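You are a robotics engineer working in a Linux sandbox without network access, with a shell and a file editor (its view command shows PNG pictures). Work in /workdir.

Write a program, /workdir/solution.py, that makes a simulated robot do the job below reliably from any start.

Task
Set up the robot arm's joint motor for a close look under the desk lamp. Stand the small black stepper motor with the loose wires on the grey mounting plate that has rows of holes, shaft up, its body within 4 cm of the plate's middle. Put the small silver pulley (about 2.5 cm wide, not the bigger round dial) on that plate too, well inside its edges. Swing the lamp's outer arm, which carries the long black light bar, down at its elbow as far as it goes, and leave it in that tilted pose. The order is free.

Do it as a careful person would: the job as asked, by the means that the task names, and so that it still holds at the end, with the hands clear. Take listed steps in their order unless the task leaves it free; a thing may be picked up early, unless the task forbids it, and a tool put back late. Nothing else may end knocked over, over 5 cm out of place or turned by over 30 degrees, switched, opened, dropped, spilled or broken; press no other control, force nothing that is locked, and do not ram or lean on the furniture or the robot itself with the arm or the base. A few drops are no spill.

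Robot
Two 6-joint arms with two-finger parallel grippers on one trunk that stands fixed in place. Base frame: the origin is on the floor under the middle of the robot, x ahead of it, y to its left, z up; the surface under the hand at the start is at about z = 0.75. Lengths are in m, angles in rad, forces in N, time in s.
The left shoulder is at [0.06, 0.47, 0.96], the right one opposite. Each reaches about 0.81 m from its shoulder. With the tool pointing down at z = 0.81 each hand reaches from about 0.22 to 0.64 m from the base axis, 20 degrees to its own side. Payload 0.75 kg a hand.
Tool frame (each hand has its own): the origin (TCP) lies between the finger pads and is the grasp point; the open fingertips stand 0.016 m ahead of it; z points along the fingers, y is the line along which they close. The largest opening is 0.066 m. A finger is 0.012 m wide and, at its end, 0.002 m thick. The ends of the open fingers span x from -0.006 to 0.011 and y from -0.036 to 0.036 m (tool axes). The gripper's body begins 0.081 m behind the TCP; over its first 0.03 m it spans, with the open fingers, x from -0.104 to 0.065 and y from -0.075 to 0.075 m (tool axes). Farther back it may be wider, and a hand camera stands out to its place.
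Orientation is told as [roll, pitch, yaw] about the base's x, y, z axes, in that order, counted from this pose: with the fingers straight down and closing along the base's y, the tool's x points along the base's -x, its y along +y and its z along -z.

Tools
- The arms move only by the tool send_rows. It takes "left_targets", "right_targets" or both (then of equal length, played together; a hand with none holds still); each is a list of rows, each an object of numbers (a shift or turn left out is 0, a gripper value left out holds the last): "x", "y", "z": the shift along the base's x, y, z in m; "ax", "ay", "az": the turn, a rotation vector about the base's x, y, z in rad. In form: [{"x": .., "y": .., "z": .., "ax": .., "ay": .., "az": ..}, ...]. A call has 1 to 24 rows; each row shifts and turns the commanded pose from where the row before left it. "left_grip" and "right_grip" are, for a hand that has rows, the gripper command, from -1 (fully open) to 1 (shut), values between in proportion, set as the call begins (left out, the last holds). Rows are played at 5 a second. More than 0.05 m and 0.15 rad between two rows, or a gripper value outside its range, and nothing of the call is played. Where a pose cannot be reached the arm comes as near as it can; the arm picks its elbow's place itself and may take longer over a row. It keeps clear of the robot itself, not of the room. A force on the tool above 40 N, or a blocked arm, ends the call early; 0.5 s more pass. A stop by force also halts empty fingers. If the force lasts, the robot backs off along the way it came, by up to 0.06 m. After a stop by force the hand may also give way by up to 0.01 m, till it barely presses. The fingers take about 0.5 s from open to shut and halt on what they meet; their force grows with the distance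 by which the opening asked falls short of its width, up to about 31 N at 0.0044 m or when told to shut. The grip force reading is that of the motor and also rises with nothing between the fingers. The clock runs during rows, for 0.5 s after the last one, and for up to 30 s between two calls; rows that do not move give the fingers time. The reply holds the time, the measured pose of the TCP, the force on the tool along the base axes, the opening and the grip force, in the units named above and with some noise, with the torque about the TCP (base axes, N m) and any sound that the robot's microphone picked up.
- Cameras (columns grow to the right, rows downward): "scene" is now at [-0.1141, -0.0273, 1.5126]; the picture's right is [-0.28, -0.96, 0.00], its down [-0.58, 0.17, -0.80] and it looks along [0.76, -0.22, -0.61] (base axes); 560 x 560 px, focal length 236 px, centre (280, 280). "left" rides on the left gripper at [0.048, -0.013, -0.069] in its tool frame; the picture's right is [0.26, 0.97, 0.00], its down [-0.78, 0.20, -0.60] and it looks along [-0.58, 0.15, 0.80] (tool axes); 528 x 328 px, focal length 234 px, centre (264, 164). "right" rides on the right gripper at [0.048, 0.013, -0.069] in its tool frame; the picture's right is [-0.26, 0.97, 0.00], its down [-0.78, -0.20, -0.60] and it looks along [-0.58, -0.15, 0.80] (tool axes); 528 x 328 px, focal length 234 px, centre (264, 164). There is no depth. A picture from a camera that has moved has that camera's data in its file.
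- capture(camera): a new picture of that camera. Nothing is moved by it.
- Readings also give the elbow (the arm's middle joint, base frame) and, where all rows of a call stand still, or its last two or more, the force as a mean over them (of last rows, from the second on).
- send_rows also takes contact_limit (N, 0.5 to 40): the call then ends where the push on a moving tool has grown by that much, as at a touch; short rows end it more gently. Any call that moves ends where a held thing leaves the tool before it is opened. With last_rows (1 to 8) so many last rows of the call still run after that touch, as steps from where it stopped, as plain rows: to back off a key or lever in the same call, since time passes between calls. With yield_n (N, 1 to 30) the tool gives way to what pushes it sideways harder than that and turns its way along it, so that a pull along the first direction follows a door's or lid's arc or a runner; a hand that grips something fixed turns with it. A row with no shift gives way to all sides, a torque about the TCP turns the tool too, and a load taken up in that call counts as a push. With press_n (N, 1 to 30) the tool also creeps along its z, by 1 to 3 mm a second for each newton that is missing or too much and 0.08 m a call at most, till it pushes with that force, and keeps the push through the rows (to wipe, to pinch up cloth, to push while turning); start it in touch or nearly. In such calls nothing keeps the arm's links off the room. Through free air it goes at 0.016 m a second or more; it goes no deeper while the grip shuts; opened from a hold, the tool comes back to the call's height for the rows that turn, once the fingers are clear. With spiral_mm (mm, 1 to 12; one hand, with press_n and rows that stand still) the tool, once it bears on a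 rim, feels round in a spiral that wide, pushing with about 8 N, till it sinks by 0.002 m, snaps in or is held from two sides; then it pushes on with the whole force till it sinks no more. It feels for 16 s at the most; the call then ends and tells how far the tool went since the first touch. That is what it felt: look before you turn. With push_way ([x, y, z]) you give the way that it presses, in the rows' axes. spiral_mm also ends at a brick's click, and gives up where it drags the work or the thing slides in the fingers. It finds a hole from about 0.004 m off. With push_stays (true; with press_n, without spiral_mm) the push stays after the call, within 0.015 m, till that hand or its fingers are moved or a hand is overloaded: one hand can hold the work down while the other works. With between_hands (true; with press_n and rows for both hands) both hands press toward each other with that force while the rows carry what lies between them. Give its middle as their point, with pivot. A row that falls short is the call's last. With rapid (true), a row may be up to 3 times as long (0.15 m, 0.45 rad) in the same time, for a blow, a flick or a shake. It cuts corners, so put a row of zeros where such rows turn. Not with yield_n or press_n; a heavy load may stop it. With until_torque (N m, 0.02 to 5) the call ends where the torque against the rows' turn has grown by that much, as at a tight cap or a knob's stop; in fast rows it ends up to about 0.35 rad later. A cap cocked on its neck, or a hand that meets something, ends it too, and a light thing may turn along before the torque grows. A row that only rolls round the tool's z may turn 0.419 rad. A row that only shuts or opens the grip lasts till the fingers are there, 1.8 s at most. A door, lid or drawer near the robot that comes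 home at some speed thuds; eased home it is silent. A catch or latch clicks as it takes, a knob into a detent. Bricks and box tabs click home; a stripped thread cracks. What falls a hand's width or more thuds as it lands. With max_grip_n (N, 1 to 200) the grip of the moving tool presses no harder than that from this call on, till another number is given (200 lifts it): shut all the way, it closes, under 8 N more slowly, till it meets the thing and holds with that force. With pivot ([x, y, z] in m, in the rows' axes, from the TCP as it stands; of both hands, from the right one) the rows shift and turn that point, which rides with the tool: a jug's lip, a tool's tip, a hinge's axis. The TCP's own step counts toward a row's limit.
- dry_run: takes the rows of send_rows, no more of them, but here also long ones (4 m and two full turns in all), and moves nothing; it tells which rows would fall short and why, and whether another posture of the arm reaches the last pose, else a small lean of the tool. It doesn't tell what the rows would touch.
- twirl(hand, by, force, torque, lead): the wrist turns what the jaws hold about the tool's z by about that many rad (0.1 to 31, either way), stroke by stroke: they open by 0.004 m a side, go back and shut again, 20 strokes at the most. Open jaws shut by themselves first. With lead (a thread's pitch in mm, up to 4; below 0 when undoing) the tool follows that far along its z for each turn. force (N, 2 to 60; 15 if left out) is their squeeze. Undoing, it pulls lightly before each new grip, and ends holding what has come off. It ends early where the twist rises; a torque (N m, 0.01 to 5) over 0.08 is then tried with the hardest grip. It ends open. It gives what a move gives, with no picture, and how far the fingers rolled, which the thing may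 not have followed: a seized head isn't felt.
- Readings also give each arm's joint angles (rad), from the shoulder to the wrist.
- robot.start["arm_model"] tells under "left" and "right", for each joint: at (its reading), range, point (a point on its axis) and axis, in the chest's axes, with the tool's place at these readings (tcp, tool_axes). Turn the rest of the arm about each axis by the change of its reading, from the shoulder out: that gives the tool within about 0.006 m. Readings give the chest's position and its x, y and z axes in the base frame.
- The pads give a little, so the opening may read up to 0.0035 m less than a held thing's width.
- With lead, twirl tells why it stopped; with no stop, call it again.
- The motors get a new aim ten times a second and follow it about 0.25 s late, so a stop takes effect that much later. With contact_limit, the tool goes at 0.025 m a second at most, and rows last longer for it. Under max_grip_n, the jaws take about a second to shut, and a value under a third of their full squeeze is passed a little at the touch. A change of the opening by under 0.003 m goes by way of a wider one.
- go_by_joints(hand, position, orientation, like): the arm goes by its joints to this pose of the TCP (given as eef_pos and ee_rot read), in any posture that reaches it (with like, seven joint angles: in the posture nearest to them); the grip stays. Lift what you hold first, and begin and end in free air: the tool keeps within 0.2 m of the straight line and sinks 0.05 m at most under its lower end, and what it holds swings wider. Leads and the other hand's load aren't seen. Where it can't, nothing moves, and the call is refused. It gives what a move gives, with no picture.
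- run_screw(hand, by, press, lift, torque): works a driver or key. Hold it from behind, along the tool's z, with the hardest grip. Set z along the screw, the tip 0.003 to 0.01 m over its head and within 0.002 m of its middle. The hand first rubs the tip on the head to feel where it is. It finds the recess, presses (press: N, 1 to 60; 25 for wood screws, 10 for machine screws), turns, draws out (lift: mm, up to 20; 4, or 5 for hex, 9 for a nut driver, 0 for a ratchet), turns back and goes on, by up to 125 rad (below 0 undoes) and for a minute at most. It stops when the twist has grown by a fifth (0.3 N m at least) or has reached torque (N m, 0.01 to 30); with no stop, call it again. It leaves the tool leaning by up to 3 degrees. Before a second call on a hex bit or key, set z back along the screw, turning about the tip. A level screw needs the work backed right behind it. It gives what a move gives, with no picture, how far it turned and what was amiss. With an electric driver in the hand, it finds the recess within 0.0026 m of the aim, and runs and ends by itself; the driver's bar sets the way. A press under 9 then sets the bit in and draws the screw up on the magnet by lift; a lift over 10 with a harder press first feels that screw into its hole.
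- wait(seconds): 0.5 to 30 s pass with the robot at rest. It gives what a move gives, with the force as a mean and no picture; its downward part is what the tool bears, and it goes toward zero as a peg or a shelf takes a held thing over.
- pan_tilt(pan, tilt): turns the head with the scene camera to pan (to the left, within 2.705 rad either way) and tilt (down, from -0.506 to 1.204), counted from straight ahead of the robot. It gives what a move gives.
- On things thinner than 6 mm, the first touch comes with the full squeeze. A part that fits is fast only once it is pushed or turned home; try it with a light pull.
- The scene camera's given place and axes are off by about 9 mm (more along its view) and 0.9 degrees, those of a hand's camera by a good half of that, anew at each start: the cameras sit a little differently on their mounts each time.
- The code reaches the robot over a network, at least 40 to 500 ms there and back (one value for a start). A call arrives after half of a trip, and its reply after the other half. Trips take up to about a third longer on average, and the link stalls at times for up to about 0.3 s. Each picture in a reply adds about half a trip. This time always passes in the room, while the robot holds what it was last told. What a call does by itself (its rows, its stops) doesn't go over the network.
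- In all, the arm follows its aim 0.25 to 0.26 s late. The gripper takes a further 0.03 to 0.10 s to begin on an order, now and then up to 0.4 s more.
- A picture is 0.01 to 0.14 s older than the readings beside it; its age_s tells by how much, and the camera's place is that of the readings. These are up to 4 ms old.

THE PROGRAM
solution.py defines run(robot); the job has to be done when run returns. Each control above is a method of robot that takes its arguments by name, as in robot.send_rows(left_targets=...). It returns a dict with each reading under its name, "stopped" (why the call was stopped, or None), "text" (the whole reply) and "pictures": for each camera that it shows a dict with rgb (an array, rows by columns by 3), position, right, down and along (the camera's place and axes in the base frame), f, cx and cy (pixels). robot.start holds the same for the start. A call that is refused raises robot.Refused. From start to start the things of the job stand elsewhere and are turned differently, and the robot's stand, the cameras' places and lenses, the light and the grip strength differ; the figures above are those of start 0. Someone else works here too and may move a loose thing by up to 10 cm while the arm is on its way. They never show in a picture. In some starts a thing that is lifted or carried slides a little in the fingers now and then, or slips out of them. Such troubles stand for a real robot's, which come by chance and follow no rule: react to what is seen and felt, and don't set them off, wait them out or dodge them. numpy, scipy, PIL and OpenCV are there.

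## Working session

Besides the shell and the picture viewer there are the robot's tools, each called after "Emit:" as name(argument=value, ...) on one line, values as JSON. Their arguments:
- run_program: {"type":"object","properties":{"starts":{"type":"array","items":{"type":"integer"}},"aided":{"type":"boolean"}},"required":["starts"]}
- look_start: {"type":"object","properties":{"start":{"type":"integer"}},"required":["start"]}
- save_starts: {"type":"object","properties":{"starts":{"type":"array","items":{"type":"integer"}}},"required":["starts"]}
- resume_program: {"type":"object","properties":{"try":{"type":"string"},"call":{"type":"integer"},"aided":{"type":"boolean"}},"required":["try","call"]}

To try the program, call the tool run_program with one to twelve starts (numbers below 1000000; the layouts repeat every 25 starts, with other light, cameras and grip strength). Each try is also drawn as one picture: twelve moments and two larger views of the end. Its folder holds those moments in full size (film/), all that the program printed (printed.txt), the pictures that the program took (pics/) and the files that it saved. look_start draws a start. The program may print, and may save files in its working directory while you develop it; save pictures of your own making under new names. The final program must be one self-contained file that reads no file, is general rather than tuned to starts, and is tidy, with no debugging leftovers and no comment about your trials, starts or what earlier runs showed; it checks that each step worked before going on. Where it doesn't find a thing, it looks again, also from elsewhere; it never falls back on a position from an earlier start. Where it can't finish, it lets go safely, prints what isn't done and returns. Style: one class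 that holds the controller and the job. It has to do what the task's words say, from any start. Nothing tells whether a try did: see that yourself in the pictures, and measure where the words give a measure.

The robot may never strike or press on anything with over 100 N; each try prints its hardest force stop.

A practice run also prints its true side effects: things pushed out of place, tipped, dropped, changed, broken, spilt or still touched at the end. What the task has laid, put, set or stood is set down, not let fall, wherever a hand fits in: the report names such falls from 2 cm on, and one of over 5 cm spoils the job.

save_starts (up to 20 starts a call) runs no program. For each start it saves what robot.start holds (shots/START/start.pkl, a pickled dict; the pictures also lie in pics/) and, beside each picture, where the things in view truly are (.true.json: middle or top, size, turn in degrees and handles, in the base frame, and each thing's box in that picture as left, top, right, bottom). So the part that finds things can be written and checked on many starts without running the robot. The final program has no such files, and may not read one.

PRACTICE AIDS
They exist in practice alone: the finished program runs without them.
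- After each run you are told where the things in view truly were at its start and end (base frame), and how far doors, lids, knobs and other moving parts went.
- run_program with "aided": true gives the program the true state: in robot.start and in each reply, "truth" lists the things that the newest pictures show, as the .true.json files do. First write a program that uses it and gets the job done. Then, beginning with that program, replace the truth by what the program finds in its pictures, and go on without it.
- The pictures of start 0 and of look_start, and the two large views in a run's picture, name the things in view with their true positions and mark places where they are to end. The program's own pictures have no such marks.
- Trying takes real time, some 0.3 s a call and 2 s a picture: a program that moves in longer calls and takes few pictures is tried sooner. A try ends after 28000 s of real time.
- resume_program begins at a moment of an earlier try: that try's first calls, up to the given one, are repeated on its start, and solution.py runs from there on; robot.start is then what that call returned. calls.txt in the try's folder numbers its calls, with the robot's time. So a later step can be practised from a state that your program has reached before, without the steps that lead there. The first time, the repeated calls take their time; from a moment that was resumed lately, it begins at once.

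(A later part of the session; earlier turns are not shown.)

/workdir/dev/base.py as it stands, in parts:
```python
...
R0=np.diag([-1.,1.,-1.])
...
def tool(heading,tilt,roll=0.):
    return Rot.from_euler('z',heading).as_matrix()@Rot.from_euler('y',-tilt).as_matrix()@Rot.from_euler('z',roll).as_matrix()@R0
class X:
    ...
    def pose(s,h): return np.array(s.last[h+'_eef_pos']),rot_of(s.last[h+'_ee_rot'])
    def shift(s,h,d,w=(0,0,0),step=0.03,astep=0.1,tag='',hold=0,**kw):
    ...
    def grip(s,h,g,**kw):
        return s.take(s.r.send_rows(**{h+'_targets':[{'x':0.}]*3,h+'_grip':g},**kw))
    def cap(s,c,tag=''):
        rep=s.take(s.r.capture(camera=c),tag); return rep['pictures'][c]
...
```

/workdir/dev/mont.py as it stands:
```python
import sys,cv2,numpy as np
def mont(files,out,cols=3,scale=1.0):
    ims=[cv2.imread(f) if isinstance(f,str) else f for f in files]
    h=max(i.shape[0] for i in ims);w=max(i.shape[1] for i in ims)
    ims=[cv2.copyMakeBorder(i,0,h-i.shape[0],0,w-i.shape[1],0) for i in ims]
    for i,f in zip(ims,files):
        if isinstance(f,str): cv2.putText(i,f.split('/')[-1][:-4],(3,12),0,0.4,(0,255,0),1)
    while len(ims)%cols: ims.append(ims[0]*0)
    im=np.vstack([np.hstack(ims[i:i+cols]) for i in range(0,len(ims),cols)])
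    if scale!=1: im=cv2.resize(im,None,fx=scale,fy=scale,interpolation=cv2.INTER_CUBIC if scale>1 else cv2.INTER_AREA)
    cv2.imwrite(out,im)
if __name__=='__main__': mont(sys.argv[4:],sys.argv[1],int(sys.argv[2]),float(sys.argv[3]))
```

View /workdir/v/a.png

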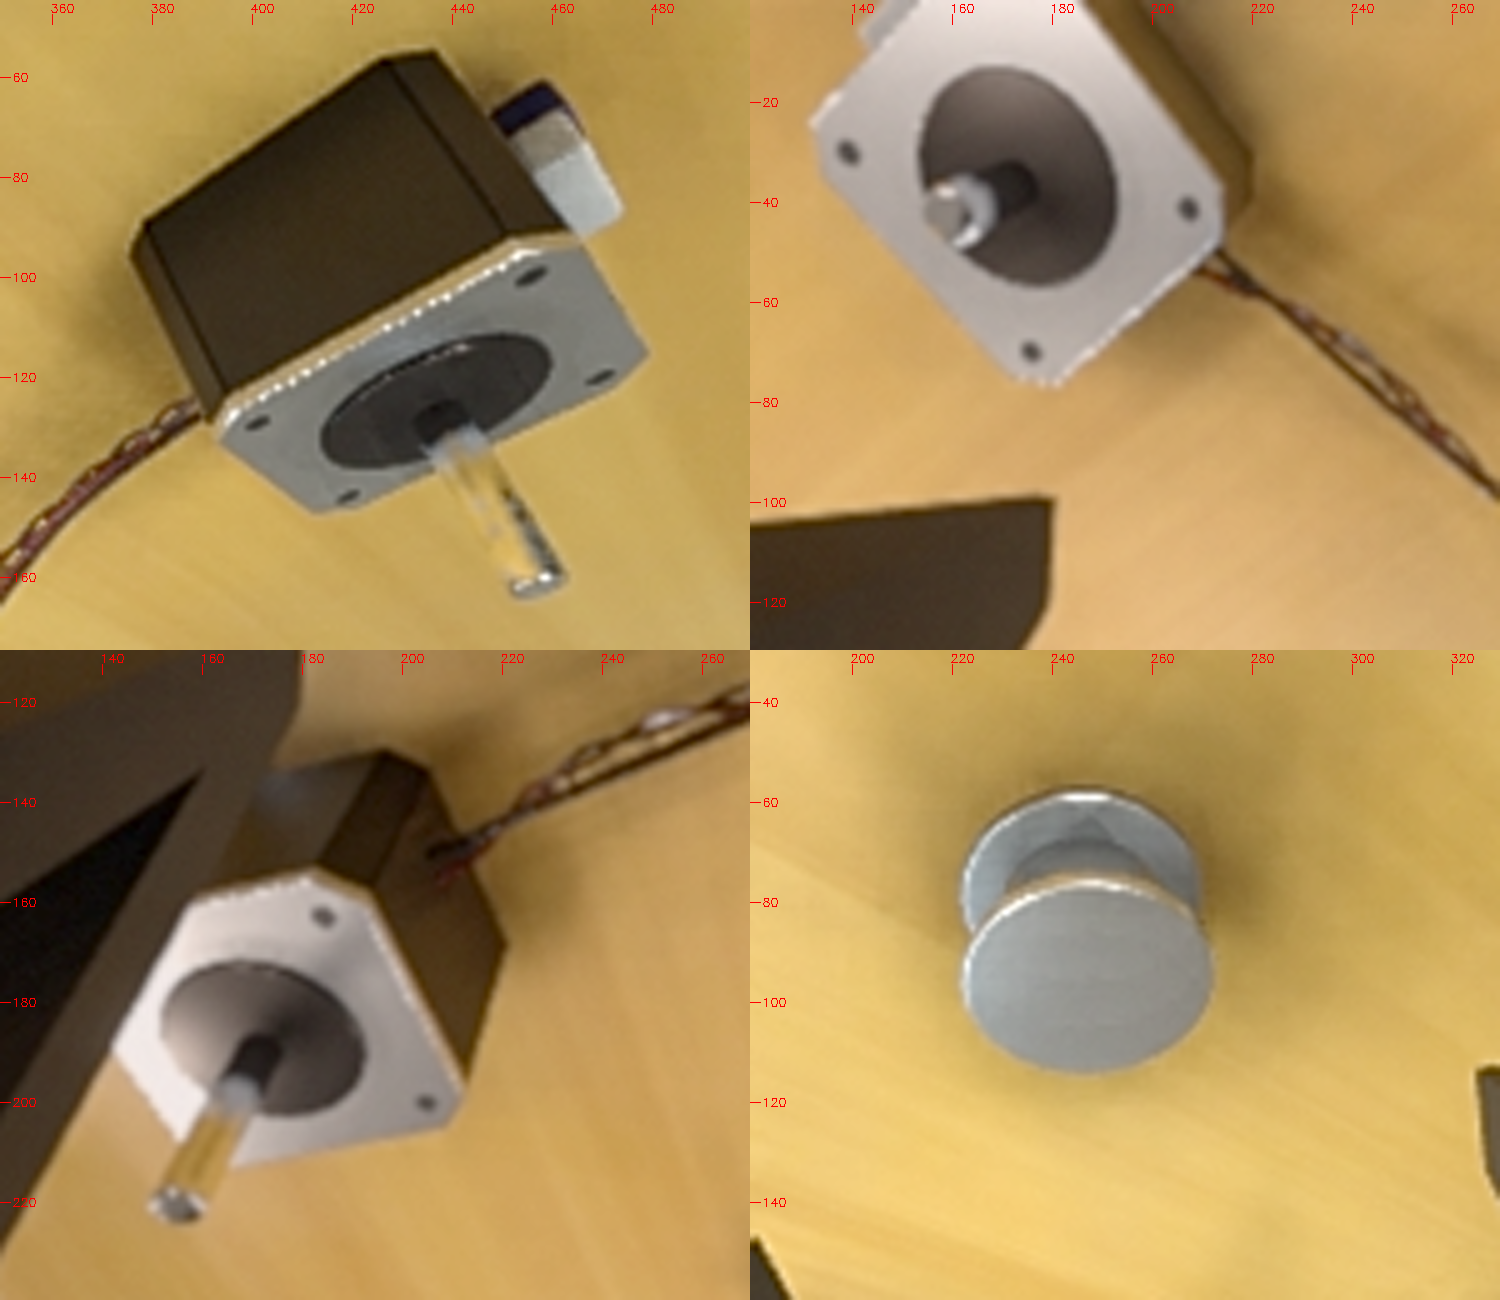

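```bash
cd /workdir; cat > dev/fit1.py <<'EOF'
import numpy as np,pickle,json
from scipy.optimize import least_squares
from scipy.spatial.transform import Rotation as Rot
P='runs/005_start0/pics/'
def cam(n):
    j=json.load(open(P+n+'.json')); return np.array(j['position']),np.array([j['right'],j['down'],j['along']]).T,j['f'],np.array([j['cx'],j['cy']])
def proj(c,X,d=np.zeros(6)):
    p,R,f,cc=c; R=Rot.from_rotvec(d[3:]).as_matrix()@R; Y=(X-p-d[:3])@R
    return Y[:,:2]/Y[:,2:]*f+cc
c=cam('036_right')
def px(l,o): return np.array(l)/5+o
obs=px([(228,403),(208,422),(505,237),(575,232),(647,352),(625,378),(350,512),(318,514),(257,423),(531,276),(600,378),(347,497),(145,220),(131,250),(383,60),(434,50),(535,585)],(350,45))
def model(a,c_,h,p,hs):
    b=a-c_
    return np.array([(b,-a,h),(a,-b,h),(-b,-a,h),(-a,-b,h),(-a,b,h),(-b,a,h),(b,a,h),(a,b,h),(p,-p,h),(-p,-p,h),(-p,p,h),(p,p,h),(b,-a,0),(a,-b,0),(-b,-a,0),(-a,-b,0),(0,0,hs)])
Rm=Rot.from_euler('z',1,degrees=True).as_matrix()
def res(x):
    X=model(x[6],x[7],0.0315,x[8],x[9])@Rm.T+[.336,.020,.75]
    return (proj(c,X,x[:6])-obs).ravel()
r=least_squares(res,[0,0,0,0,0,0,.02,.004,.015,.055],x_scale=.01)
print(np.round(r.x[:3]*1000,1),np.degrees(r.x[3:6]).round(1),np.round(r.x[6:]*1000,1),r.fun.round(1))
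print(c)
log=pickle.load(open('runs/005_start0/log.pkl','rb'))
for tag,rep in log:
    for n,p in rep['pictures'].items():
        print(n,[(t['name'],t.get('box')) for t in rep['truth'] if t['name'] in('stepper motor','large pulley','motor shaft')])
print([t for t in log[-1][1]['truth']][:6])
EOF
python3 dev/fit1.py
```

```text
[-12.7 -15.5  18.8] [-2.8 -1.1  2.8] [18.8  3.8 14.  58.4] [-0.2 -0.1  0.6  1.9  2.3  0.9 -0.7  0.6  0.7  0.6 -1.   1.7  1.2 -0.6
 -0.5 -0.1 -0.7 -1.9 -2.  -1.6 -0.1 -0.6  0.4 -0.7 -0.4  0.5  0.   0.7
  0.4 -0.9 -0.2 -0.2  0.2 -0.1]
(array([ 0.3359, -0.1143,  0.8511]), array([[-0.5993,  0.4678,  0.6496],
       [ 0.7933,  0.2384,  0.5602],
       [ 0.1072,  0.851 , -0.514 ]]), 234.5, array([264., 164.]))
left [('stepper motor', None), ('large pulley', None), ('motor shaft', None)]
left [('stepper motor', None), ('large pulley', None), ('motor shaft', None)]
left [('stepper motor', None), ('large pulley', None), ('motor shaft', None)]
left [('stepper motor', None), ('large pulley', None)]
left [('stepper motor', None), ('large pulley', None), ('motor shaft', None)]
scene [('stepper motor', None), ('large pulley', None), ('motor shaft', None)]
right [('stepper motor', None), ('large pulley', None), ('motor shaft', None)]
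right [('stepper motor', None), ('large pulley', None), ('motor shaft', None)]
right [('stepper motor', None), ('large pulley', None), ('motor shaft', None)]
right [('stepper motor', None), ('large pulley', None), ('motor shaft', None)]
right [('stepper motor', None), ('large pulley', None), ('motor shaft', None)]
right [('stepper motor', None), ('large pulley', None)]
scene [('stepper motor', None), ('large pulley', None)]
[{'name': 'stepper motor', 'centre': [0.389, 0.034, 0.766], 'size': [0.153, 0.061, 0.032], 'yaw': 1.0, 'tilt': 0, 'foot_top_z': [0.75, 0.781]}, {'name': 'mounting plate', 'top': [0.626, -0.097, 0.766], 'size': [0.264, 0.175], 'yaw': -90.0}, {'name': 'large pulley', 'centre': [0.39, -0.067, 0.757], 'size': [0.025, 0.025, 0.015], 'yaw': 114.0, 'tilt': 0, 'foot_top_z': [0.75, 0.765]}, {'name': 'lamp head', 'centre': [0.559, -0.298, 1.253], 'handles': [[0.538, -0.229, 1.251]], 'moves': 'turns', 'axis': [0.0, -1.0, 0.0], 'pivot': [0.756, -0.349, 1.258], 'now': -25.0, 'shut_open': [-25.0, 25.0]}, {'name': 'mounting plate', 'centre': [0.626, -0.097, 0.758], 'size': [0.303, 0.207, 0.016], 'yaw': -90.0, 'tilt': 0, 'foot_top_z': [0.75, 0.766]}, {'name': 'right alt key', 'centre': [0.772, -0.12, 0.78], 'handles': [[0.771, -0.12, 0.785]], 'moves': 'slides', 'axis': [0.07, 0.0, -1.0], 'now': -0.0, 'shut_open': [0.0, 0.004]}]
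```

```bash
cd /workdir; cat > dev/ctl.py <<'EOF'
class Y(X):
    def __init__(s,robot):
        super().__init__(robot)
        s.K={h:Kin(robot.start,h) for h in('left','right')}
        s.cmd={h:(np.array([.3,y,1.16]),R0.copy()) for h,y in(('left',.47),('right',-.47))}
        s.rec=[]
    def to(s,h,p,R=None,step=0.03,astep=0.1,tag='',hold=0,quiet=False,**kw):
        p0,Rc=s.cmd[h]; R=Rc if R is None else R; p=np.array(p,float)
        s.shift(h,p-p0,Rot.from_matrix(R@Rc.T).as_rotvec(),step=step,astep=astep,tag=tag,hold=hold,**kw)
        s.cmd[h]=(p,R); q=q_of(s.last,h); qc=s.K[h].ik(p,R,q)
        s.rec.append((h,tag,qc,q,s.last[h+'_force'],s.last[h+'_moment']))
        p1,R1=s.pose(h)
        if not quiet: print(tag,h,s.last['t'],np.round(p,3),'e',np.round(1000*(p1-p),1),'dq',np.round(1000*(q-qc)).astype(int),'F',s.last[h+'_force'],s.last[h+'_opening'])
    def save(s): pickle.dump((s.log,s.rec),open('log.pkl','wb'))
def body(T):
    m=T['stepper motor']; return np.array(m['centre'])+Rot.from_euler('z',m['yaw']-1,degrees=True).apply([-.053,-.014,0]),np.radians(m['yaw'])
EOF
cat dev/base.py dev/kin.py dev/ctl.py > solution.py; cat >> solution.py <<'EOF'
def run(robot):
    x=Y(robot); T=x.truth; rng=np.random.default_rng(0)
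    m,yaw=body(T); u=np.array(T['large pulley']['centre']); P=np.array(T['mounting plate']['top'])
    for h,sg in(('left',1),('right',-1)):
        for i in range(10):
            r=rng.uniform(.4,.56); a=rng.uniform(.4,1.)*-sg; tl=rng.uniform(0,.7)
            p=np.array([.06+r*np.cos(a),sg*.47+r*np.sin(a),rng.uniform(.86,.95)])
            R=tool(a+rng.uniform(-.3,.3),tl,rng.uniform(-.5,.5))
            x.to(h,p,R,tag='big',quiet=True)
            for k in range(3):
                p=p+rng.normal(size=3)*[.01,.01,.01]; x.to(h,p,R,tag='small',quiet=True)
        x.to(h,[.3,sg*.47,1.1],R0)
    h='left'; R=tool(yaw,0)
    x.to(h,m+[0,0,.12],R); x.cap(h)
    x.to(h,m+[0,0,.07],R); x.cap(h)
    x.to(h,m+[0,0,.012],R); x.cap(h)
    x.grip(h,1.); print(x.last['text']); x.cap(h)
    x.to(h,m+[0,0,.035],R); x.cap(h)
    for z in (.025,.015,.01,.005,0,-.005,-.01): x.to(h,m+[0,0,z],R,hold=2)
    x.to(h,m+[0,0,.008],R,hold=2)
    x.grip(h,-1.); x.cap(h)
    x.to(h,m+[0,0,.12],R); x.to(h,[.3,.47,1.1],R0)
    h='right'; hd=np.arctan2(u[1]+.47,u[0]-.06); R=tool(hd,.4)
    x.to(h,u+[0,0,.12],R); x.cap(h)
    x.to(h,u+[0,0,.05],R); x.cap(h)
    for z in (.03,.02,.015,.01,.005,0,-.005): x.to(h,u+[0,0,z],R,hold=2)
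    x.cap(h)
    x.to(h,u+[0,0,.012],R,hold=2)
    x.grip(h,1.); print(x.last['text']); x.cap(h)
    x.to(h,u+[0,0,.03],R); x.cap(h)
    x.to(h,u+[0,0,-.02],R,contact_limit=6); print(x.last['text'])
    x.shift(h,[0,0,0],hold=3);  print(x.last['text'])
    x.grip(h,-1.); x.shift(h,[0,0,0.05]); print(x.last['text']); x.cap(h)
    x.save()
EOF
```

```text
(no output)
```

Emit:
run_program(starts=[0], aided=true)

```text
start 0: the program ran to its end; ended at 171 s after 126 calls; force stops 1, the hardest at 40 N; side effects: none; picture: runs/006_start0/film.png
truly, at the start (base frame, m): stepper motor middle [0.389, 0.034, 0.766], turned 1.0 degrees; mounting plate top [0.626, -0.097, 0.766], turned -90.0 degrees; large pulley middle [0.39, -0.067, 0.757], turned 114.0 degrees; lamp head middle [0.559, -0.298, 1.253], turned to -25.0 degrees (shut -25.0, open 25.0); bolt middle [0.3, -0.62, 0.759], turned -10.0 degrees; nut middle [0.375, -0.615, 0.754], turned -90.0 degrees; bolt middle [0.29, -0.655, 0.759], turned 7.0 degrees; steel parts dish middle [0.36, 0.66, 0.771], turned -90.0 degrees; nut middle [0.385, -0.645, 0.754], turned -70.0 degrees
truly, at the end (base frame, m): stepper motor middle [0.358, 0.114, 0.766], turned 1.0 degrees; mounting plate top [0.626, -0.097, 0.766], turned -90.0 degrees; large pulley middle [0.391, -0.063, 0.757], turned 113.0 degrees; lamp head middle [0.559, -0.298, 1.253], turned to -25.0 degrees (shut -25.0, open 25.0); motor shaft middle [0.305, 0.1, 0.793], turned to 0.0 degrees (shut 0.0, open 360.0); mounting plate middle [0.626, -0.097, 0.758], turned -90.0 degrees; steel parts dish middle [0.36, 0.66, 0.771], turned -90.0 degrees; space key middle [0.771, -0.048, 0.781], slid to -0.0 (shut 0.0,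 open 0.004); menu key middle [0.772, -0.168, 0.78], slid to -0.0 (shut 0.0, open 0.004); letter v key middle [0.79, -0.027, 0.782], slid to -0.0 (shut 0.0, open 0.004); ctrl key middle [0.771, 0.071, 0.78], slid to -0.0 (shut 0.0, open 0.004); letter g key middle [0.809, -0.036, 0.783], slid to -0.0 (shut 0.0, open 0.004); tissue middle [0.639, 0.27, 0.75]; phone middle [0.659, 0.259, 0.754], turned -81.0 degrees; keyboard middle [0.818, -0.091, 0.765], turned -90.0 degrees; letter t key middle [0.828, -0.031, 0.784], slid to -0.0 (shut 0.0, open 0.004)
truly, parts that move: lamp head turns from -25 (shut) to 25 (open) degrees: -25 at the start, -25 to -25 on the way, -25 at the end; earbud case lid turns from 0 (shut) to 100 (open) degrees: -0 at the start, -0 to -0 on the way, -0 at the end; tab key slides from 0 (shut) to 4 (open) mm: -0 at the start, -0 to -0 on the way, -0 at the end; space key slides from 0 (shut) to 4 (open) mm: -0 at the start, -0 to -0 on the way, -0 at the end; backtick key slides from 0 (shut) to 4 (open) mm: -0 at the start, -0 to -0 on the way, -0 at the end; one key slides from 0 (shut) to 4 (open) mm: -0 at the start, -0 to -0 on the way, -0 at the end; two key slides from 0 (shut) to 4 (open) mm: -0 at the start, -0 to -0 on the way, -0 at the end; three key slides from 0 (shut) to 4 (open) mm: -0 at the start, -0 to -0 on the way, -0 at the end
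.0, 1.824, -0.002, 1.703, 0.016]
left_elbow: [0.0069, 0.4706, 1.2608]
right_eef_pos: [0.3888, -0.0669, 0.7864]
right_ee_rot: [-0.009, -0.419, 0.902]
right_force: [3.9, 5.8, -3.4]
right_moment: [0.36, -0.18, -0.04]
right_opening: 0.0235
right_grip_force: 31.1
right_joint angles: [0.888, 0.604, 0.0, 1.717, -0.01, 0.403, -0.003]
right_elbow: [0.1951, -0.3032, 1.1717]
right joints allow a turn about the tool's z of: [2.967, -2.967]
chest position: [-0.0002, 0.0001, 0.9599]
chest axes: [[1.0, 0.0, 0.0], [0.0, 1.0, 0.0], [0.0, 0.0, 1.0]]
head pan, tilt: [-0.286, 0.651]
stops so far: 1, the hardest at 40 N
stopped in row 2 (right hand): the force on the tool changed by as much as was asked; the commanded pose now lies on the row's line, as far along as the tool got
t: 168.2
left_eef_pos: [0.3021, 0.468, 1.0959]
left_ee_rot: [0.002, 0.016, 0.007]
left_force: [-0.3, -0.9, -1.1]
left_mean force: [-0.69, -0.61, -0.95]
left_moment: [0.09, -0.15, 0.03]
left_opening: 0.066
left_grip_force: 0.0
left_joint angles: [0.01, -0.368, 0.0, 1.824, -0.002, 1.703, 0.016]
left_elbow: [0.0069, 0.4706, 1.2608]
right_eef_pos: [0.3881, -0.068, 0.7858]
right_ee_rot: [-0.008, -0.416, 0.897]
right_force: [5.4, 6.8, -4.6]
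right_mean force: [5.09, 6.1, -4.64]
right_moment: [0.37, -0.23, -0.04]
right_opening: 0.0235
right_grip_force: 30.7
right_joint angles: [0.888, 0.604, 0.0, 1.719, -0.012, 0.403, 0.003]
right_elbow: [0.1951, -0.3032, 1.1717]
right joints allow a turn about the tool's z of: [2.967, -2.967]
chest position: [-0.0002, 0.0001, 0.9599]
chest axes: [[1.0, 0.0, 0.0], [0.0, 1.0, 0.0], [0.0, 0.0, 1.0]]
head pan, tilt: [-0.286, 0.651]
stops so far: 1, the hardest at 40 N
t: 171.0
left_eef_pos: [0.3021, 0.468, 1.0959]
left_ee_rot: [0.002, 0.017, 0.007]
left_force: [-1.8, -0.1, -1.5]
left_moment: [0.07, -0.12, 0.04]
left_opening: 0.066
left_grip_force: 0.0
left_joint angles: [0.01, -0.368, 0.0, 1.824, -0.002, 1.703, 0.016]
left_elbow: [0.0069, 0.4706, 1.2608]
right_eef_pos: [0.3859, -0.0704, 0.8266]
right_ee_rot: [-0.007, -0.391, 0.897]
right_force: [-0.4, 0.2, -8.8]
right_moment: [0.21, -0.25, 0.08]
right_opening: 0.0655
right_grip_force: 0.0
right_joint angles: [0.887, 0.517, 0.0, 1.7, -0.003, 0.536, -0.007]
right_elbow: [0.1858, -0.3123, 1.1927]
right joints allow a turn about the tool's z of: [2.967, -2.967]
chest position: [-0.0002, 0.0001, 0.9599]
chest axes: [[1.0, 0.0, 0.0], [0.0, 1.0, 0.0], [0.0, 0.0, 1.0]]
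head pan, tilt: [-0.286, 0.651]
stops so far: 1, the hardest at 40 N
```

```bash
cd /workdir; grep -vE "^(left_|right_|chest|head|t:|.*joints allow)" runs/006_start0/printed.txt | cut -c1-220; grep -E "opening" runs/006_start0/printed.txt | head -4;  python3 dev/mont.py v/a.png 3 0.8 $(ls runs/006_start0/pics/*left.png runs/006_start0/pics/*right.png | grep -v 000_)
```

```text
 left 57.5 [0.3  0.47 1.1 ] e [ 0.9 -4.7 -8.1] dq [ 20  12  18  -2 -10  21] F [2.0, -0.6, -8.0] 0.0661
 right 113.8 [ 0.3  -0.47  1.1 ] e [  0.3   0.2 -10.1] dq [  3  14  24   0 -10  -1] F [2.1, 0.7, -7.3] 0.0658
 left 118.0 [0.336 0.02  0.886] e [-2.   3.  -6.7] dq [  3   0  22  -4 -12   3] F [-9.8, 18.1, -2.6] 0.0661
 left 119.5 [0.336 0.02  0.836] e [-1.2  1.3 -1.9] dq [ 3  1  4 -4  1  5] F [2.6, -2.1, 5.2] 0.0661
 left 121.0 [0.336 0.02  0.778] e [-3.8 -0.2 -2.5] dq [ 8  5  4 -6  1 14] F [2.5, -2.4, 5.0] 0.0661
 left 124.5 [0.336 0.02  0.801] e [ -8.2   7.3 -27.7] dq [ 10  45  18  -6 -14  14] F [0.7, 0.4, -8.3] 0.0002
 left 126.2 [0.336 0.02  0.791] e [ -6.6   4.3 -16.1] dq [10 27  8 -6  0 14] F [-5.4, 7.4, -0.8] 0.0002
 left 127.6 [0.336 0.02  0.781] e [-4.5  0.6 -6.3] dq [10 11  3 -6  2 14] F [-2.0, 2.7, 4.2] 0.0002
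 left 128.9 [0.336 0.02  0.776] e [-3.6 -1.1 -3. ] dq [10  4  2 -6 -2 14] F [-0.7, -0.6, 4.7] 0.0002
 left 130.3 [0.336 0.02  0.771] e [-2.9 -0.6 -3. ] dq [ 8  5  3 -6 -3 14] F [-0.6, 0.5, 5.6] 0.0002
 left 131.6 [0.336 0.02  0.766] e [-2.7 -0.9  1.5] dq [ 8 -4  2 -6  3 12] F [0.6, -0.4, 13.8] 0.0002
 left 133.0 [0.336 0.02  0.761] e [-2.6 -0.9  6.5] dq [  8 -14   2  -4  13  12] F [-3.0, 5.4, 17.9] 0.0002
 left 134.3 [0.336 0.02  0.756] e [-2.6 -1.  11.5] dq [  8 -23   3  -4  20  10] F [-0.3, 1.5, 24.5] 0.0002
 left 135.7 [0.336 0.02  0.774] e [-2.7 -0.8 -6.4] dq [  8  10   4  -4 -12  10] F [-3.0, 4.3, 2.4] 0.0002
 left 139.4 [0.336 0.02  0.886] e [ -4.5   7.2 -28.8] dq [  5  38  31 -11 -17  17] F [0.0, 0.6, -7.7] 0.066
 left 143.5 [0.3  0.47 1.1 ] e [ 2.9 -3.3 -7.9] dq [16 21 10 -3 -7 19] F [2.4, -0.1, -7.5] 0.066
 right 147.5 [ 0.39  -0.067  0.877] e [-4.4 -7.1 -5.8] dq [ 1 -9 32 -9 -9 14] F [-7.9, -11.3, 2.4] 0.0658
 right 149.2 [ 0.39  -0.067  0.807] e [-1.7 -2.6 -2.1] dq [ 1 -2 14 -9 -9 14] F [3.1, 2.0, 5.7] 0.0658
 right 151.0 [ 0.39  -0.067  0.787] e [-2.4 -2.9 -3.2] dq [  3  -2  17  -9 -14  14] F [1.9, 2.0, 6.0] 0.0658
 right 152.3 [ 0.39  -0.067  0.777] e [-2.5 -3.3 -2.8] dq [  3  -3  18 -10 -12  14] F [1.8, 0.6, 6.7] 0.0658
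 right 153.7 [ 0.39  -0.067  0.772] e [-3.1 -3.  -2.4] dq [  4  -4  18 -14 -13  19] F [1.5, 0.9, 6.7] 0.0658
 right 155.0 [ 0.39  -0.067  0.767] e [-3.1 -2.8  0.9] dq [  4 -10  20 -14  -7  19] F [-2.0, -3.8, 11.6] 0.0657
 right 156.4 [ 0.39  -0.067  0.762] e [-2.9 -2.1  5.6] dq [  4 -22  22 -14  -5  12] F [-3.1, -4.6, 20.2] 0.0657
 right 157.7 [ 0.39  -0.067  0.757] e [-1.9 -1.1 10.8] dq [  4 -33  23 -16  -4  12] F [-5.6, -9.3, 22.2] 0.0657
STOP stopped in row 3 (right hand): the force on the tool passed its limit at 40 N (the readings are from after the stop); the commanded pose is now the measured one
 right 159.5 [ 0.39  -0.067  0.752] e [-1.7 -0.2 16. ] dq [  4 -45  24 -12   1   2] F [4.5, 5.0, 1.0] 0.0657
 right 161.2 [ 0.39  -0.067  0.769] e [-4.  -2.8  3.4] dq [  4 -19  23  -9  -4   2] F [5.1, 7.1, -10.9] 0.0658
stops so far: 1, the hardest at 40 N
 right 164.3 [ 0.39  -0.067  0.787] e [-5.2 -4.4  1.1] dq [  4 -16  22 -10   5   2] F [-1.4, -0.3, -9.7] 0.0235
STOP stopped in row 2 (right hand): the force on the tool changed by as much as was asked; the commanded pose now lies on the row's line, as far along as the tool got
 right 166.7 [ 0.39  -0.067  0.737] e [-1.2  0.1 49.4] dq [   4 -121   29  -10   74   -1] F [3.9, 5.8, -3.4] 0.0235
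stops so far: 1, the hardest at 40 N
stopped in row 2 (right hand): the force on the tool changed by as much as was asked; the commanded pose now lies on the row's line, as far along as the tool got
stops so far: 1, the hardest at 40 N
stops so far: 1, the hardest at 40 N
left_opening: 0.0002
right_opening: 0.0658
left_opening: 0.066
right_opening: 0.0235
```

View /workdir/v/a.png

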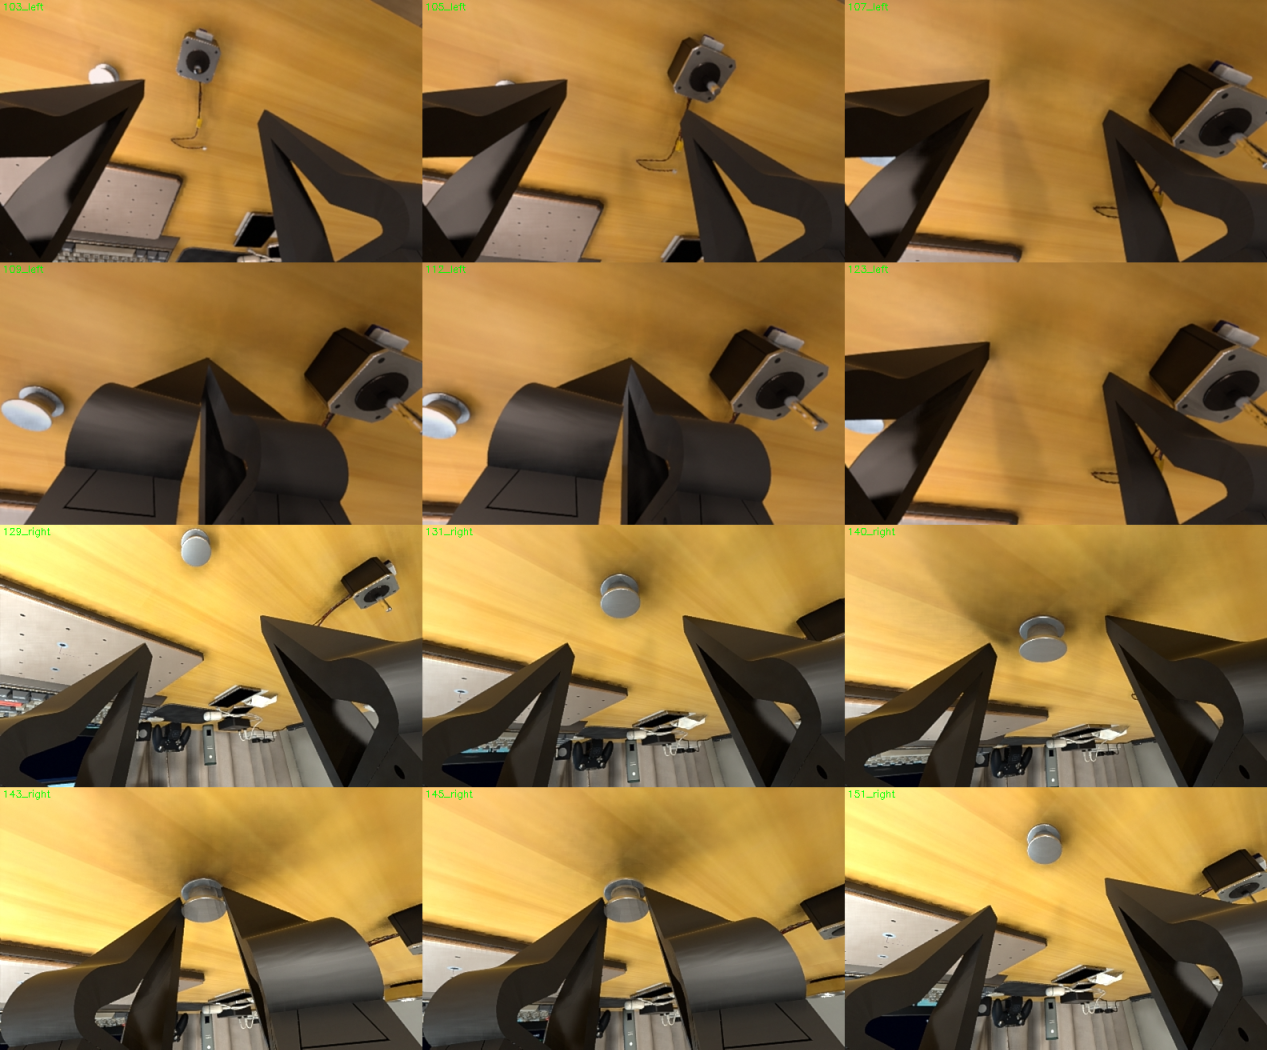

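```bash
cd /workdir; cat > dev/an2.py <<'EOF'
import sys; sys.path.insert(0,'dev')
from base import *; from kin import *
from PIL import Image,ImageDraw
np.set_printoptions(suppress=True,linewidth=200)
log,rec=pickle.load(open(sys.argv[1]+'/log.pkl','rb'))
rec=[r for r in rec if r[1] in('big','small')]
im=Image.new('RGB',(1500,800),'white');D=ImageDraw.Draw(im)
for j in range(6):
    ox,oy=250+500*(j%3),200+400*(j//3)
    D.line([ox-240,oy,ox+240,oy],fill='gray');D.line([ox,oy-190,ox,oy+190],fill='gray');D.text((ox-240,oy-190),f'joint {j}: x=move(mrad, clip 100) y=q-qcmd',fill='black')
    for v in(-40,-20,20,40): D.line([ox-5,oy-v*3.5,ox+5,oy-v*3.5],fill='gray');D.text((ox+6,oy-v*3.5),str(v),fill='gray')
    for a,b in zip(rec[:-1],rec[1:]):
        if a[0]!=b[0]: continue
        mv=np.clip((b[3]-a[3])[j]*1000,-100,100);e=(b[3]-b[2])[j]*1000
        D.ellipse([ox+2.2*mv-3,oy-e*3.5-3,ox+2.2*mv+3,oy-e*3.5+3],fill=('red' if a[0]=='left' else 'blue') if b[1]=='small' else None,outline='red' if a[0]=='left' else 'blue')
im.save('v/a.png')
EOF
python3 dev/an2.py runs/006_start0
```

```text
(no output)
```

View /workdir/v/a.png

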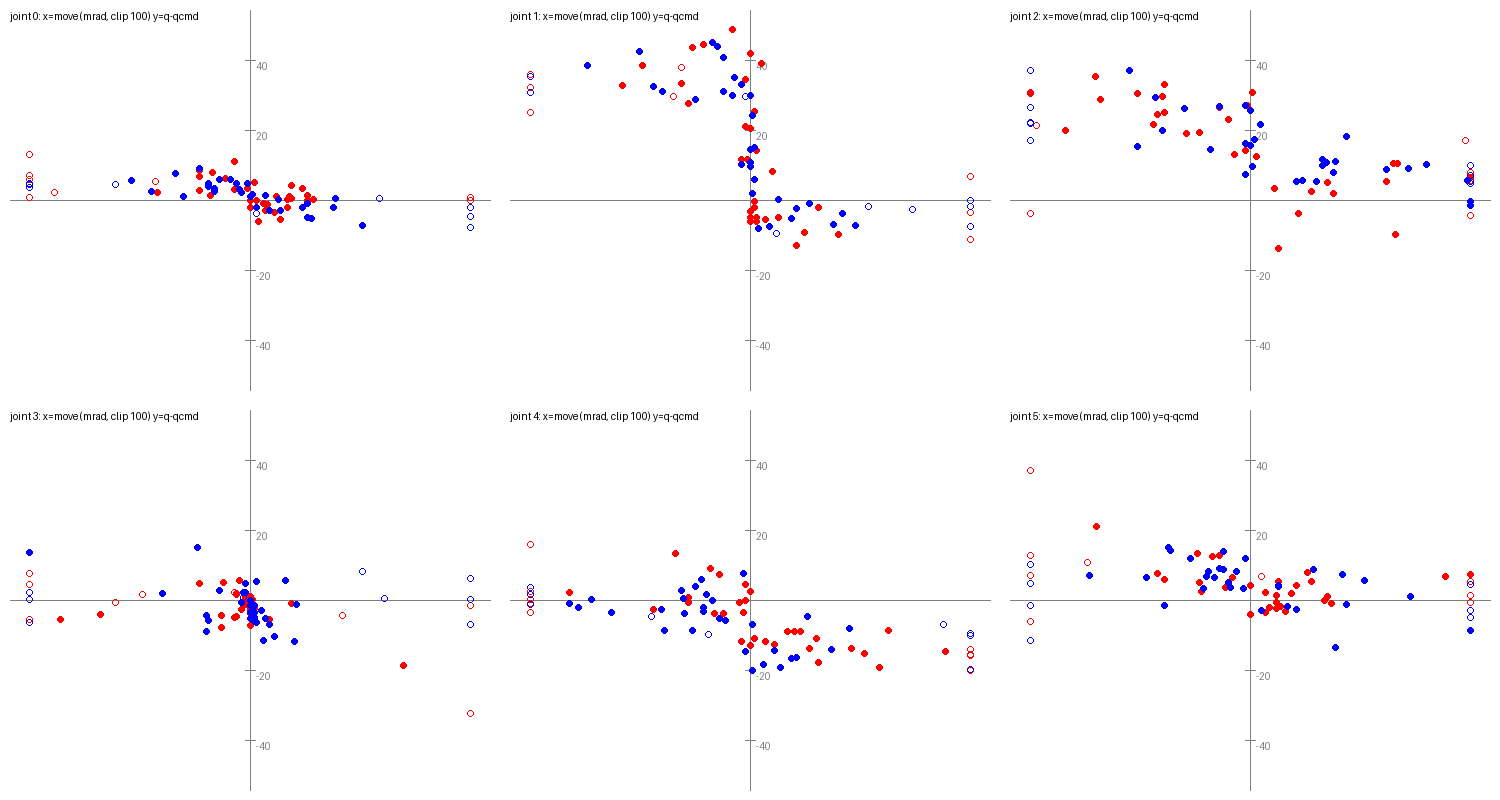

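```bash
cd /workdir; cat > dev/an3.py <<'EOF'
import sys; sys.path.insert(0,'dev')
from base import *; from kin import *
np.set_printoptions(suppress=True,linewidth=200)
log,rec=pickle.load(open(sys.argv[1]+'/log.pkl','rb'))
rec=[r for r in rec if r[1] in('big','small')]
for a,b in list(zip(rec[:-1],rec[1:]))[:39]:
    print(b[1].ljust(6),np.round(1000*(b[2]-a[2])).astype(int),'\t',np.round(1000*(b[3]-b[2])).astype(int))
EOF
python3 dev/an3.py runs/006_start0
```

```text
small  [-30  30 -29   1  -1 -30] 	 [ 7 -2 19  0  2  5]
small  [ 24 -26  45  -1 -19  24] 	 [ 1 25 -4  0  7 -3]
small  [ 30 -39 116  -1 -77  31] 	 [ 0 33  6 -3  2  1]
big    [  320  -396   528    44  -482 -1185] 	 [ 0 25  6 -4  0 13]
small  [-18  31 -60  10  29 -25] 	 [11 -6 22 -5 -9 13]
small  [-20  28 -11  15 -15 -31] 	 [  8 -13  23  -1   4   6]
small  [ 27 -10   7 -18   2  40] 	 [ 0  0 14  5  0  0]
big    [-263  296 -666  -46  653  398] 	 [  7 -11  31   2 -14  -1]
small  [ 10 -22  11  -1  12  10] 	 [ 0 14 13  1 -9 -2]
small  [   2   64 -159    0   95    2] 	 [ -2 -10  31   1 -15  -4]
small  [-28  24 -51   3  26 -28] 	 [  3  -9  30  -2 -14   2]
big    [ -46  -74  481 -163 -732  822] 	 [ 5 30  8 -6  2  5]
small  [ 15 -40  44 -11  -2  22] 	 [-1 44  2 -8 -1  4]
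small  [  9 -44  58  -9 -13  17] 	 [-6 39 10 -5 -4 -1]
small  [ 13  46 -54  -7   9  17] 	 [ -2  -5  25  -5 -11   2]
big    [ -93  -74  -93  199  517 -643] 	 [  2  38  21  -2 -15   7]
small  [-42  18 -51   3  33 -43] 	 [  2  20  33  -2 -18   8]
small  [ 22 -71  88  -1 -17  22] 	 [-6 33 10  0 -4 -2]
small  [  1  20 -95   0  75   2] 	 [ -1  12  35   0 -19   2]
big    [ 472  174 -197   -9 -236    1] 	 [-2  7 -4  2 16  7]
small  [ 15   8  23  -6 -32  17] 	 [  0   8 -14   2  13   1]
small  [ 15 -48  62  -6 -13  17] 	 [ -4  49 -10   2   9  -2]
small  [ -14   33 -114    5   80  -16] 	 [ 3 12 20 -4 -9  7]
big    [-162 -632 1010  545 -670 -320] 	 [ 13  32  -4 -32  -3  37]
small  [ 10  45   3  56 -45 -54] 	 [  5  -5   3 -19  -3  21]
small  [ 26 -61  29 -82  16 103] 	 [  3  28   2  -4 -12   7]
small  [ 30   5 -40 -84  20 108] 	 [ 0 21 19 -6 -9  7]
big    [-524  548 -703 -170  326 -165] 	 [  1  -8  31   8 -16  -6]
small  [  1   1 -10  -3   8   4] 	 [  0  -6  26   6 -13  -3]
small  [ 10  12 -70 -22  55  35] 	 [ -3  -5  29   5 -15  -1]
small  [-22   0 -41   4  45 -16] 	 [  1  -5  30  -1 -14   4]
big    [ 401  215 -234 -288  315  252] 	 [  1  -4  31   4 -20   1]
small  [ 15 -38  87  -4 -49  19] 	 [ 4 39  5 -4  1  8]
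small  [29 -3 -4 -5  9 31] 	 [  1  42  13   1 -12   5]
small  [-24 -24  42   4 -20 -24] 	 [ 8 45  5 -3 -4 13]
big    [-120  -97   86  -63 -188  -72] 	 [ 6 36 17 -1 -1 11]
small  [-11   0 -13   7  12 -16] 	 [  6  34  31  -7 -13  13]
small  [  2  38   3  -5 -40   8] 	 [ 3 -3 27 -3 -1  4]
small  [ 14   1 -40  -3  40  12] 	 [  1  -2  25  -1 -11   5]
```

```bash
cd /workdir; cat > dev/ctl2.py <<'EOF'
LAG_NEG=np.array([5,36,26,5,0,7])*1e-3   # joint minus command while the joint moves toward lower readings
LAG_POS=np.array([-3,-5,7,-5,-14,-3])*1e-3
class Z(X):
    def __init__(s,robot):
        super().__init__(robot)
        s.K={h:Kin(robot.start,h) for h in('left','right')}
        s.lag={h:np.array([0,2,5,0,0,0])*1e-3 for h in s.K}
    def take(s,rep,tag=''):
        for t in rep.get('truth',[]) or []:
            if not(t['name']=='mounting plate' and 'top' not in t): s.truth[t['name']]=t
        return super().take(rep,tag)
    def play(s,h,qs,hold=0,tag='',**kw):
        K=s.K[h]; q0=q_of(s.last,h); lag=s.lag[h].copy(); prev=q0; pc,Rc=K.fk(q0-lag); rows=[]
        for q in qs:
            d=q-prev; prev=q
            lag=np.clip(lag-d*np.array([3,8,4,2,3,2]),LAG_POS,LAG_NEG)
            p,R=K.fk(q-lag); v=np.r_[p-pc,Rot.from_matrix(R@Rc.T).as_rotvec()]; pc,Rc=p,R
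            n=int(max(np.linalg.norm(v[:3])/.049,np.linalg.norm(v[3:])/.149))+1
            rows+=[dict(zip(['x','y','z','ax','ay','az'],map(float,v/n)))]*n
        rows+=[{'x':0.}]*hold
        while rows:
            rep=s.take(s.r.send_rows(**{h+'_targets':rows[:24]},**kw),tag); rows=rows[24:]
            if rep['stopped']: print('STOP',rep['stopped']); break
        s.lag[h]=np.clip(lag+q_of(s.last,h)-qs[-1],LAG_POS,LAG_NEG)
    def to(s,h,p,R=None,step=.025,astep=.1,tag='',**kw):
        K=s.K[h]; q=q_of(s.last,h); p0,Rc=K.fk(q); p=np.array(p,float); R=Rc if R is None else R
        w=Rot.from_matrix(R@Rc.T).as_rotvec()
        n=int(max(np.linalg.norm(p-p0)/step,np.linalg.norm(w)/astep))+1; qs=[]
        for i in range(1,n+1):
            q=K.ik(p0+(p-p0)*i/n,Rot.from_rotvec(w*i/n).as_matrix()@Rc,q); qs.append(q)
        s.play(h,qs,tag=tag,**kw)
        p1,R1=s.pose(h)
        print(tag,h[0],s.last['t'],np.round(p,3),'e',np.round(1000*(p1-p),1),np.degrees(Rot.from_matrix(R1@R.T).magnitude()).round(1),'F',s.last[h+'_force'],s.last[h+'_opening'],np.round(q_of(s.last,h),2))
def body(T):
    m=T['stepper motor']; return np.array(m['centre'])+Rot.from_euler('z',m['yaw']-1,degrees=True).apply([-.053,-.014,0]),np.radians(m['yaw'])
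EOF
cat dev/base.py dev/kin.py dev/ctl2.py > solution.py; cat >> solution.py <<'EOF'
def run(robot):
    x=Z(robot); T=x.truth
    m,yaw=body(T)
    h='left'; R=tool(yaw,0)
    x.to(h,m+[0,0,.12],R); x.cap(h); m,yaw=body(T)
    x.to(h,m+[0,0,.08],R); x.cap(h); m,yaw=body(T)
    x.to(h,m+[0,0,.045],R); x.cap(h)
    x.to(h,m+[0,0,.008],R); x.cap(h)
    x.grip(h,1.); print('opening',x.last[h+'_opening'],x.last[h+'_grip_force']); x.cap(h)
    x.to(h,m+[0,0,.025],R); x.cap(h)
    for z in (.016,.012,.008,.004,0): x.to(h,m+[0,0,z],R,hold=1)
    x.grip(h,-1.); x.cap(h)
    x.to(h,m+[0,0,.12],R); x.to(h,[.3,.47,1.1],R0)
    h='right'; L=T['lamp head']; pv=np.array(L['pivot']); b=np.array(L['handles'][0]); b[1]=pv[1]+.07
    x.to(h,b+[-.2,0,0],tool(.3,.8)); x.cap(h)
    x.to(h,b+[-.12,0,0.03],tool(0,1.0)); x.cap(h)
    x.to(h,b+[-.06,0,0.07],tool(0,1.1)); x.cap(h); x.cap('scene')
    x.to(h,b+[0,0,0.05],tool(0,1.25)); x.cap(h)
    for a in np.radians([-4,-2,0,2,4,8,15,25,35,42,46,48,50,52,54,56]):
        c=pv+Rot.from_euler('y',-a).apply(b-pv)
        x.to(h,c+[0.003,0,.018],tool(0,1.25+a*.37),step=.01,hold=1); 
        if a>0.1: x.cap(h); print('   lamp',T['lamp head']['now'])
        if x.last['stopped']: break
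    x.cap('scene')
    p,R=x.pose(h); x.to(h,p+[-.02,0,.03]); x.to(h,p+[-.15,0,.05]); x.cap(h); x.to(h,[.3,-.47,1.16],R0); x.cap('scene')
    x.save()
EOF
```

```text
(no output)
```

Emit:
run_program(starts=[0], aided=true)

```text
start 0: the program ran to its end; ended at 73 s after 63 calls; force stops 2, the hardest at 40 N; side effects: none; picture: runs/007_start0/film.png
truly, at the start (base frame, m): stepper motor middle [0.389, 0.034, 0.766], turned 1.0 degrees; mounting plate top [0.626, -0.097, 0.766], turned -90.0 degrees; large pulley middle [0.39, -0.067, 0.757], turned 114.0 degrees; lamp head middle [0.559, -0.298, 1.253], turned to -25.0 degrees (shut -25.0, open 25.0); bolt middle [0.3, -0.62, 0.759], turned -10.0 degrees; nut middle [0.375, -0.615, 0.754], turned -90.0 degrees; bolt middle [0.29, -0.655, 0.759], turned 7.0 degrees; steel parts dish middle [0.36, 0.66, 0.771], turned -90.0 degrees; nut middle [0.385, -0.645, 0.754], turned -70.0 degrees
truly, at the end (base frame, m): stepper motor middle [0.392, 0.036, 0.766], turned 2.0 degrees; mounting plate top [0.626, -0.097, 0.766], turned -90.0 degrees; large pulley middle [0.39, -0.067, 0.757], turned 114.0 degrees; lamp head middle [0.633, -0.298, 1.104], turned to 25.0 degrees (shut -25.0, open 25.0); steel parts dish middle [0.36, 0.66, 0.771], turned -90.0 degrees; bolt middle [0.3, -0.62, 0.759], turned -10.0 degrees; nut middle [0.375, -0.615, 0.754], turned -90.0 degrees; bolt middle [0.29, -0.655, 0.759], turned 7.0 degrees; run switch middle [0.367, -0.711, 0.794], turned to -22.0 degrees (shut -22.0, open 22.0); nut middle [0.385, -0.645, 0.754], turned -70.0 degrees
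truly, parts that move: lamp head turns from -25 (shut) to 25 (open) degrees: -25 at the start, -25 to 25 on the way, 25 at the end; motor shaft turns from 0 (shut) to 360 (open) degrees: 0 at the start, 0 to 0 on the way, 0 at the end; alt key slides from 0 (shut) to 4 (open) mm: -0 at the start, -0 to -0 on the way, -0 at the end; function key slides from 0 (shut) to 4 (open) mm: -0 at the start, -0 to -0 on the way, -0 at the end; ctrl key slides from 0 (shut) to 4 (open) mm: -0 at the start, -0 to -0 on the way, -0 at the end; space key slides from 0 (shut) to 4 (open) mm: -0 at the start, -0 to -0 on the way, -0 at the end; lamp arm turns from -10 (shut) to 30 (open) degrees: 30 at the start, 30 to 30 on the way, 30 at the end; monitor turns from -12 (shut) to 12 (open) degrees: 0 at the start, 0 to 0 on the way, 0 at the end
78  0.82  0.81]
 r 40.3 [ 0.541 -0.279  1.269] e [-2.8 -0.4  5.8] 1.1 F [13.3, 8.1, 11.4] 0.0658 [ 0.58 -0.02  1.35 -0.82  0.79  0.84]
 r 41.7 [ 0.541 -0.279  1.261] e [-0.8 -0.1  1.1] 0.6 F [-1.6, 0.8, 9.6] 0.0658 [ 0.58 -0.02  1.39 -0.86  0.76  0.9 ]
 r 42.8 [ 0.542 -0.279  1.254] e [ 2.9  0.5 -0.2] 0.4 F [0.1, 2.1, 10.0] 0.0658 [ 0.58 -0.02  1.42 -0.9   0.73  0.94]
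 r 44.4 [ 0.544 -0.279  1.239] e [0.7 0.3 1.2] 0.7 F [12.7, 7.9, 8.3] 0.0658 [ 0.58 -0.03  1.5  -1.    0.67  1.05]
   lamp -14.7
 r 46.3 [ 0.55  -0.279  1.213] e [ 3.3 -1.1 -2.8] 0.4 F [0.8, 3.7, 8.6] 0.0658 [ 0.56 -0.02  1.62 -1.2   0.59  1.27]
   lamp -6.1
 r 48.5 [ 0.564 -0.279  1.178] e [ 4.5 -0.4 -1.6] 0.4 F [0.1, 3.3, 8.2] 0.0657 [ 0.55  0.04  1.71 -1.55  0.55  1.63]
   lamp 4.4
 r 50.6 [ 0.584 -0.279  1.145] e [ 3.5  0.4 -0.1] 0.5 F [5.3, 3.2, 11.2] 0.0658 [ 0.53  0.12  1.75 -1.9   0.56  2.  ]
   lamp 14.7
 r 52.5 [ 0.602 -0.279  1.125] e [1.8 0.9 1.4] 0.8 F [6.3, 3.8, 14.4] 0.0658 [ 0.51  0.19  1.76 -2.1   0.6   2.21]
   lamp 21.6
 r 54.2 [ 0.613 -0.279  1.114] e [0.1 1.8 3.5] 0.7 F [-16.8, -4.6, 10.2] 0.0653 [ 0.5   0.23  1.74 -2.17  0.63  2.28]
   lamp 25.0
 r 56.0 [ 0.618 -0.279  1.109] e [-2.8  2.4  8.6] 0.9 F [-26.9, -7.7, 11.1] 0.0653 [ 0.5   0.24  1.74 -2.21  0.63  2.32]
   lamp 25.0
STOP stopped in row 3 (right hand): the force on the tool passed its limit at 40 N (the readings are from after the stop); the commanded pose is now the measured one
 r 57.7 [ 0.624 -0.279  1.105] e [-5.5  3.  16.4] 2.2 F [3.3, 1.3, 0.3] 0.0656 [ 0.49  0.26  1.73 -2.26  0.66  2.37]
   lamp 25.0
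 r 59.6 [ 0.63  -0.279  1.1  ] e [-8.1  4.1 20.1] 2.4 F [-21.9, -6.9, 6.8] 0.0655 [ 0.49  0.27  1.72 -2.3   0.66  2.41]
   lamp 25.0
STOP stopped in row 4 (right hand): the force on the tool passed its limit at 40 N (the readings are from after the stop); the commanded pose is now the measured one
 r 61.5 [ 0.637 -0.279  1.096] e [-5.5  5.7 25.5] 3.8 F [13.0, 4.9, 1.7] 0.0656 [ 0.48  0.3   1.69 -2.33  0.68  2.46]
   lamp 25.0
 r 63.7 [ 0.643 -0.279  1.091] e [-9.5  6.4 30.8] 3.8 F [-20.7, -6.2, 10.1] 0.0655 [ 0.48  0.31  1.69 -2.37  0.69  2.48]
   lamp 25.0
 r 65.6 [ 0.613 -0.273  1.152] e [  4.7  -6.2 -22. ] 3.1 F [16.3, 7.2, -3.2] 0.0661 [ 0.49  0.24  1.73 -2.29  0.65  2.37]
 r 67.6 [ 0.483 -0.273  1.172] e [-2.8 -4.3 -0.2] 0.9 F [11.6, 7.9, 1.1] 0.0661 [ 0.72 -0.16  2.08 -2.    0.8   2.1 ]
 r 72.3 [ 0.3  -0.47  1.16] e [-2.9  0.2 -2.2] 0.9 F [-9.0, 2.1, -10.3] 0.0661 [-0.01 -0.35  1.59  0.01  1.9  -0.01]
```

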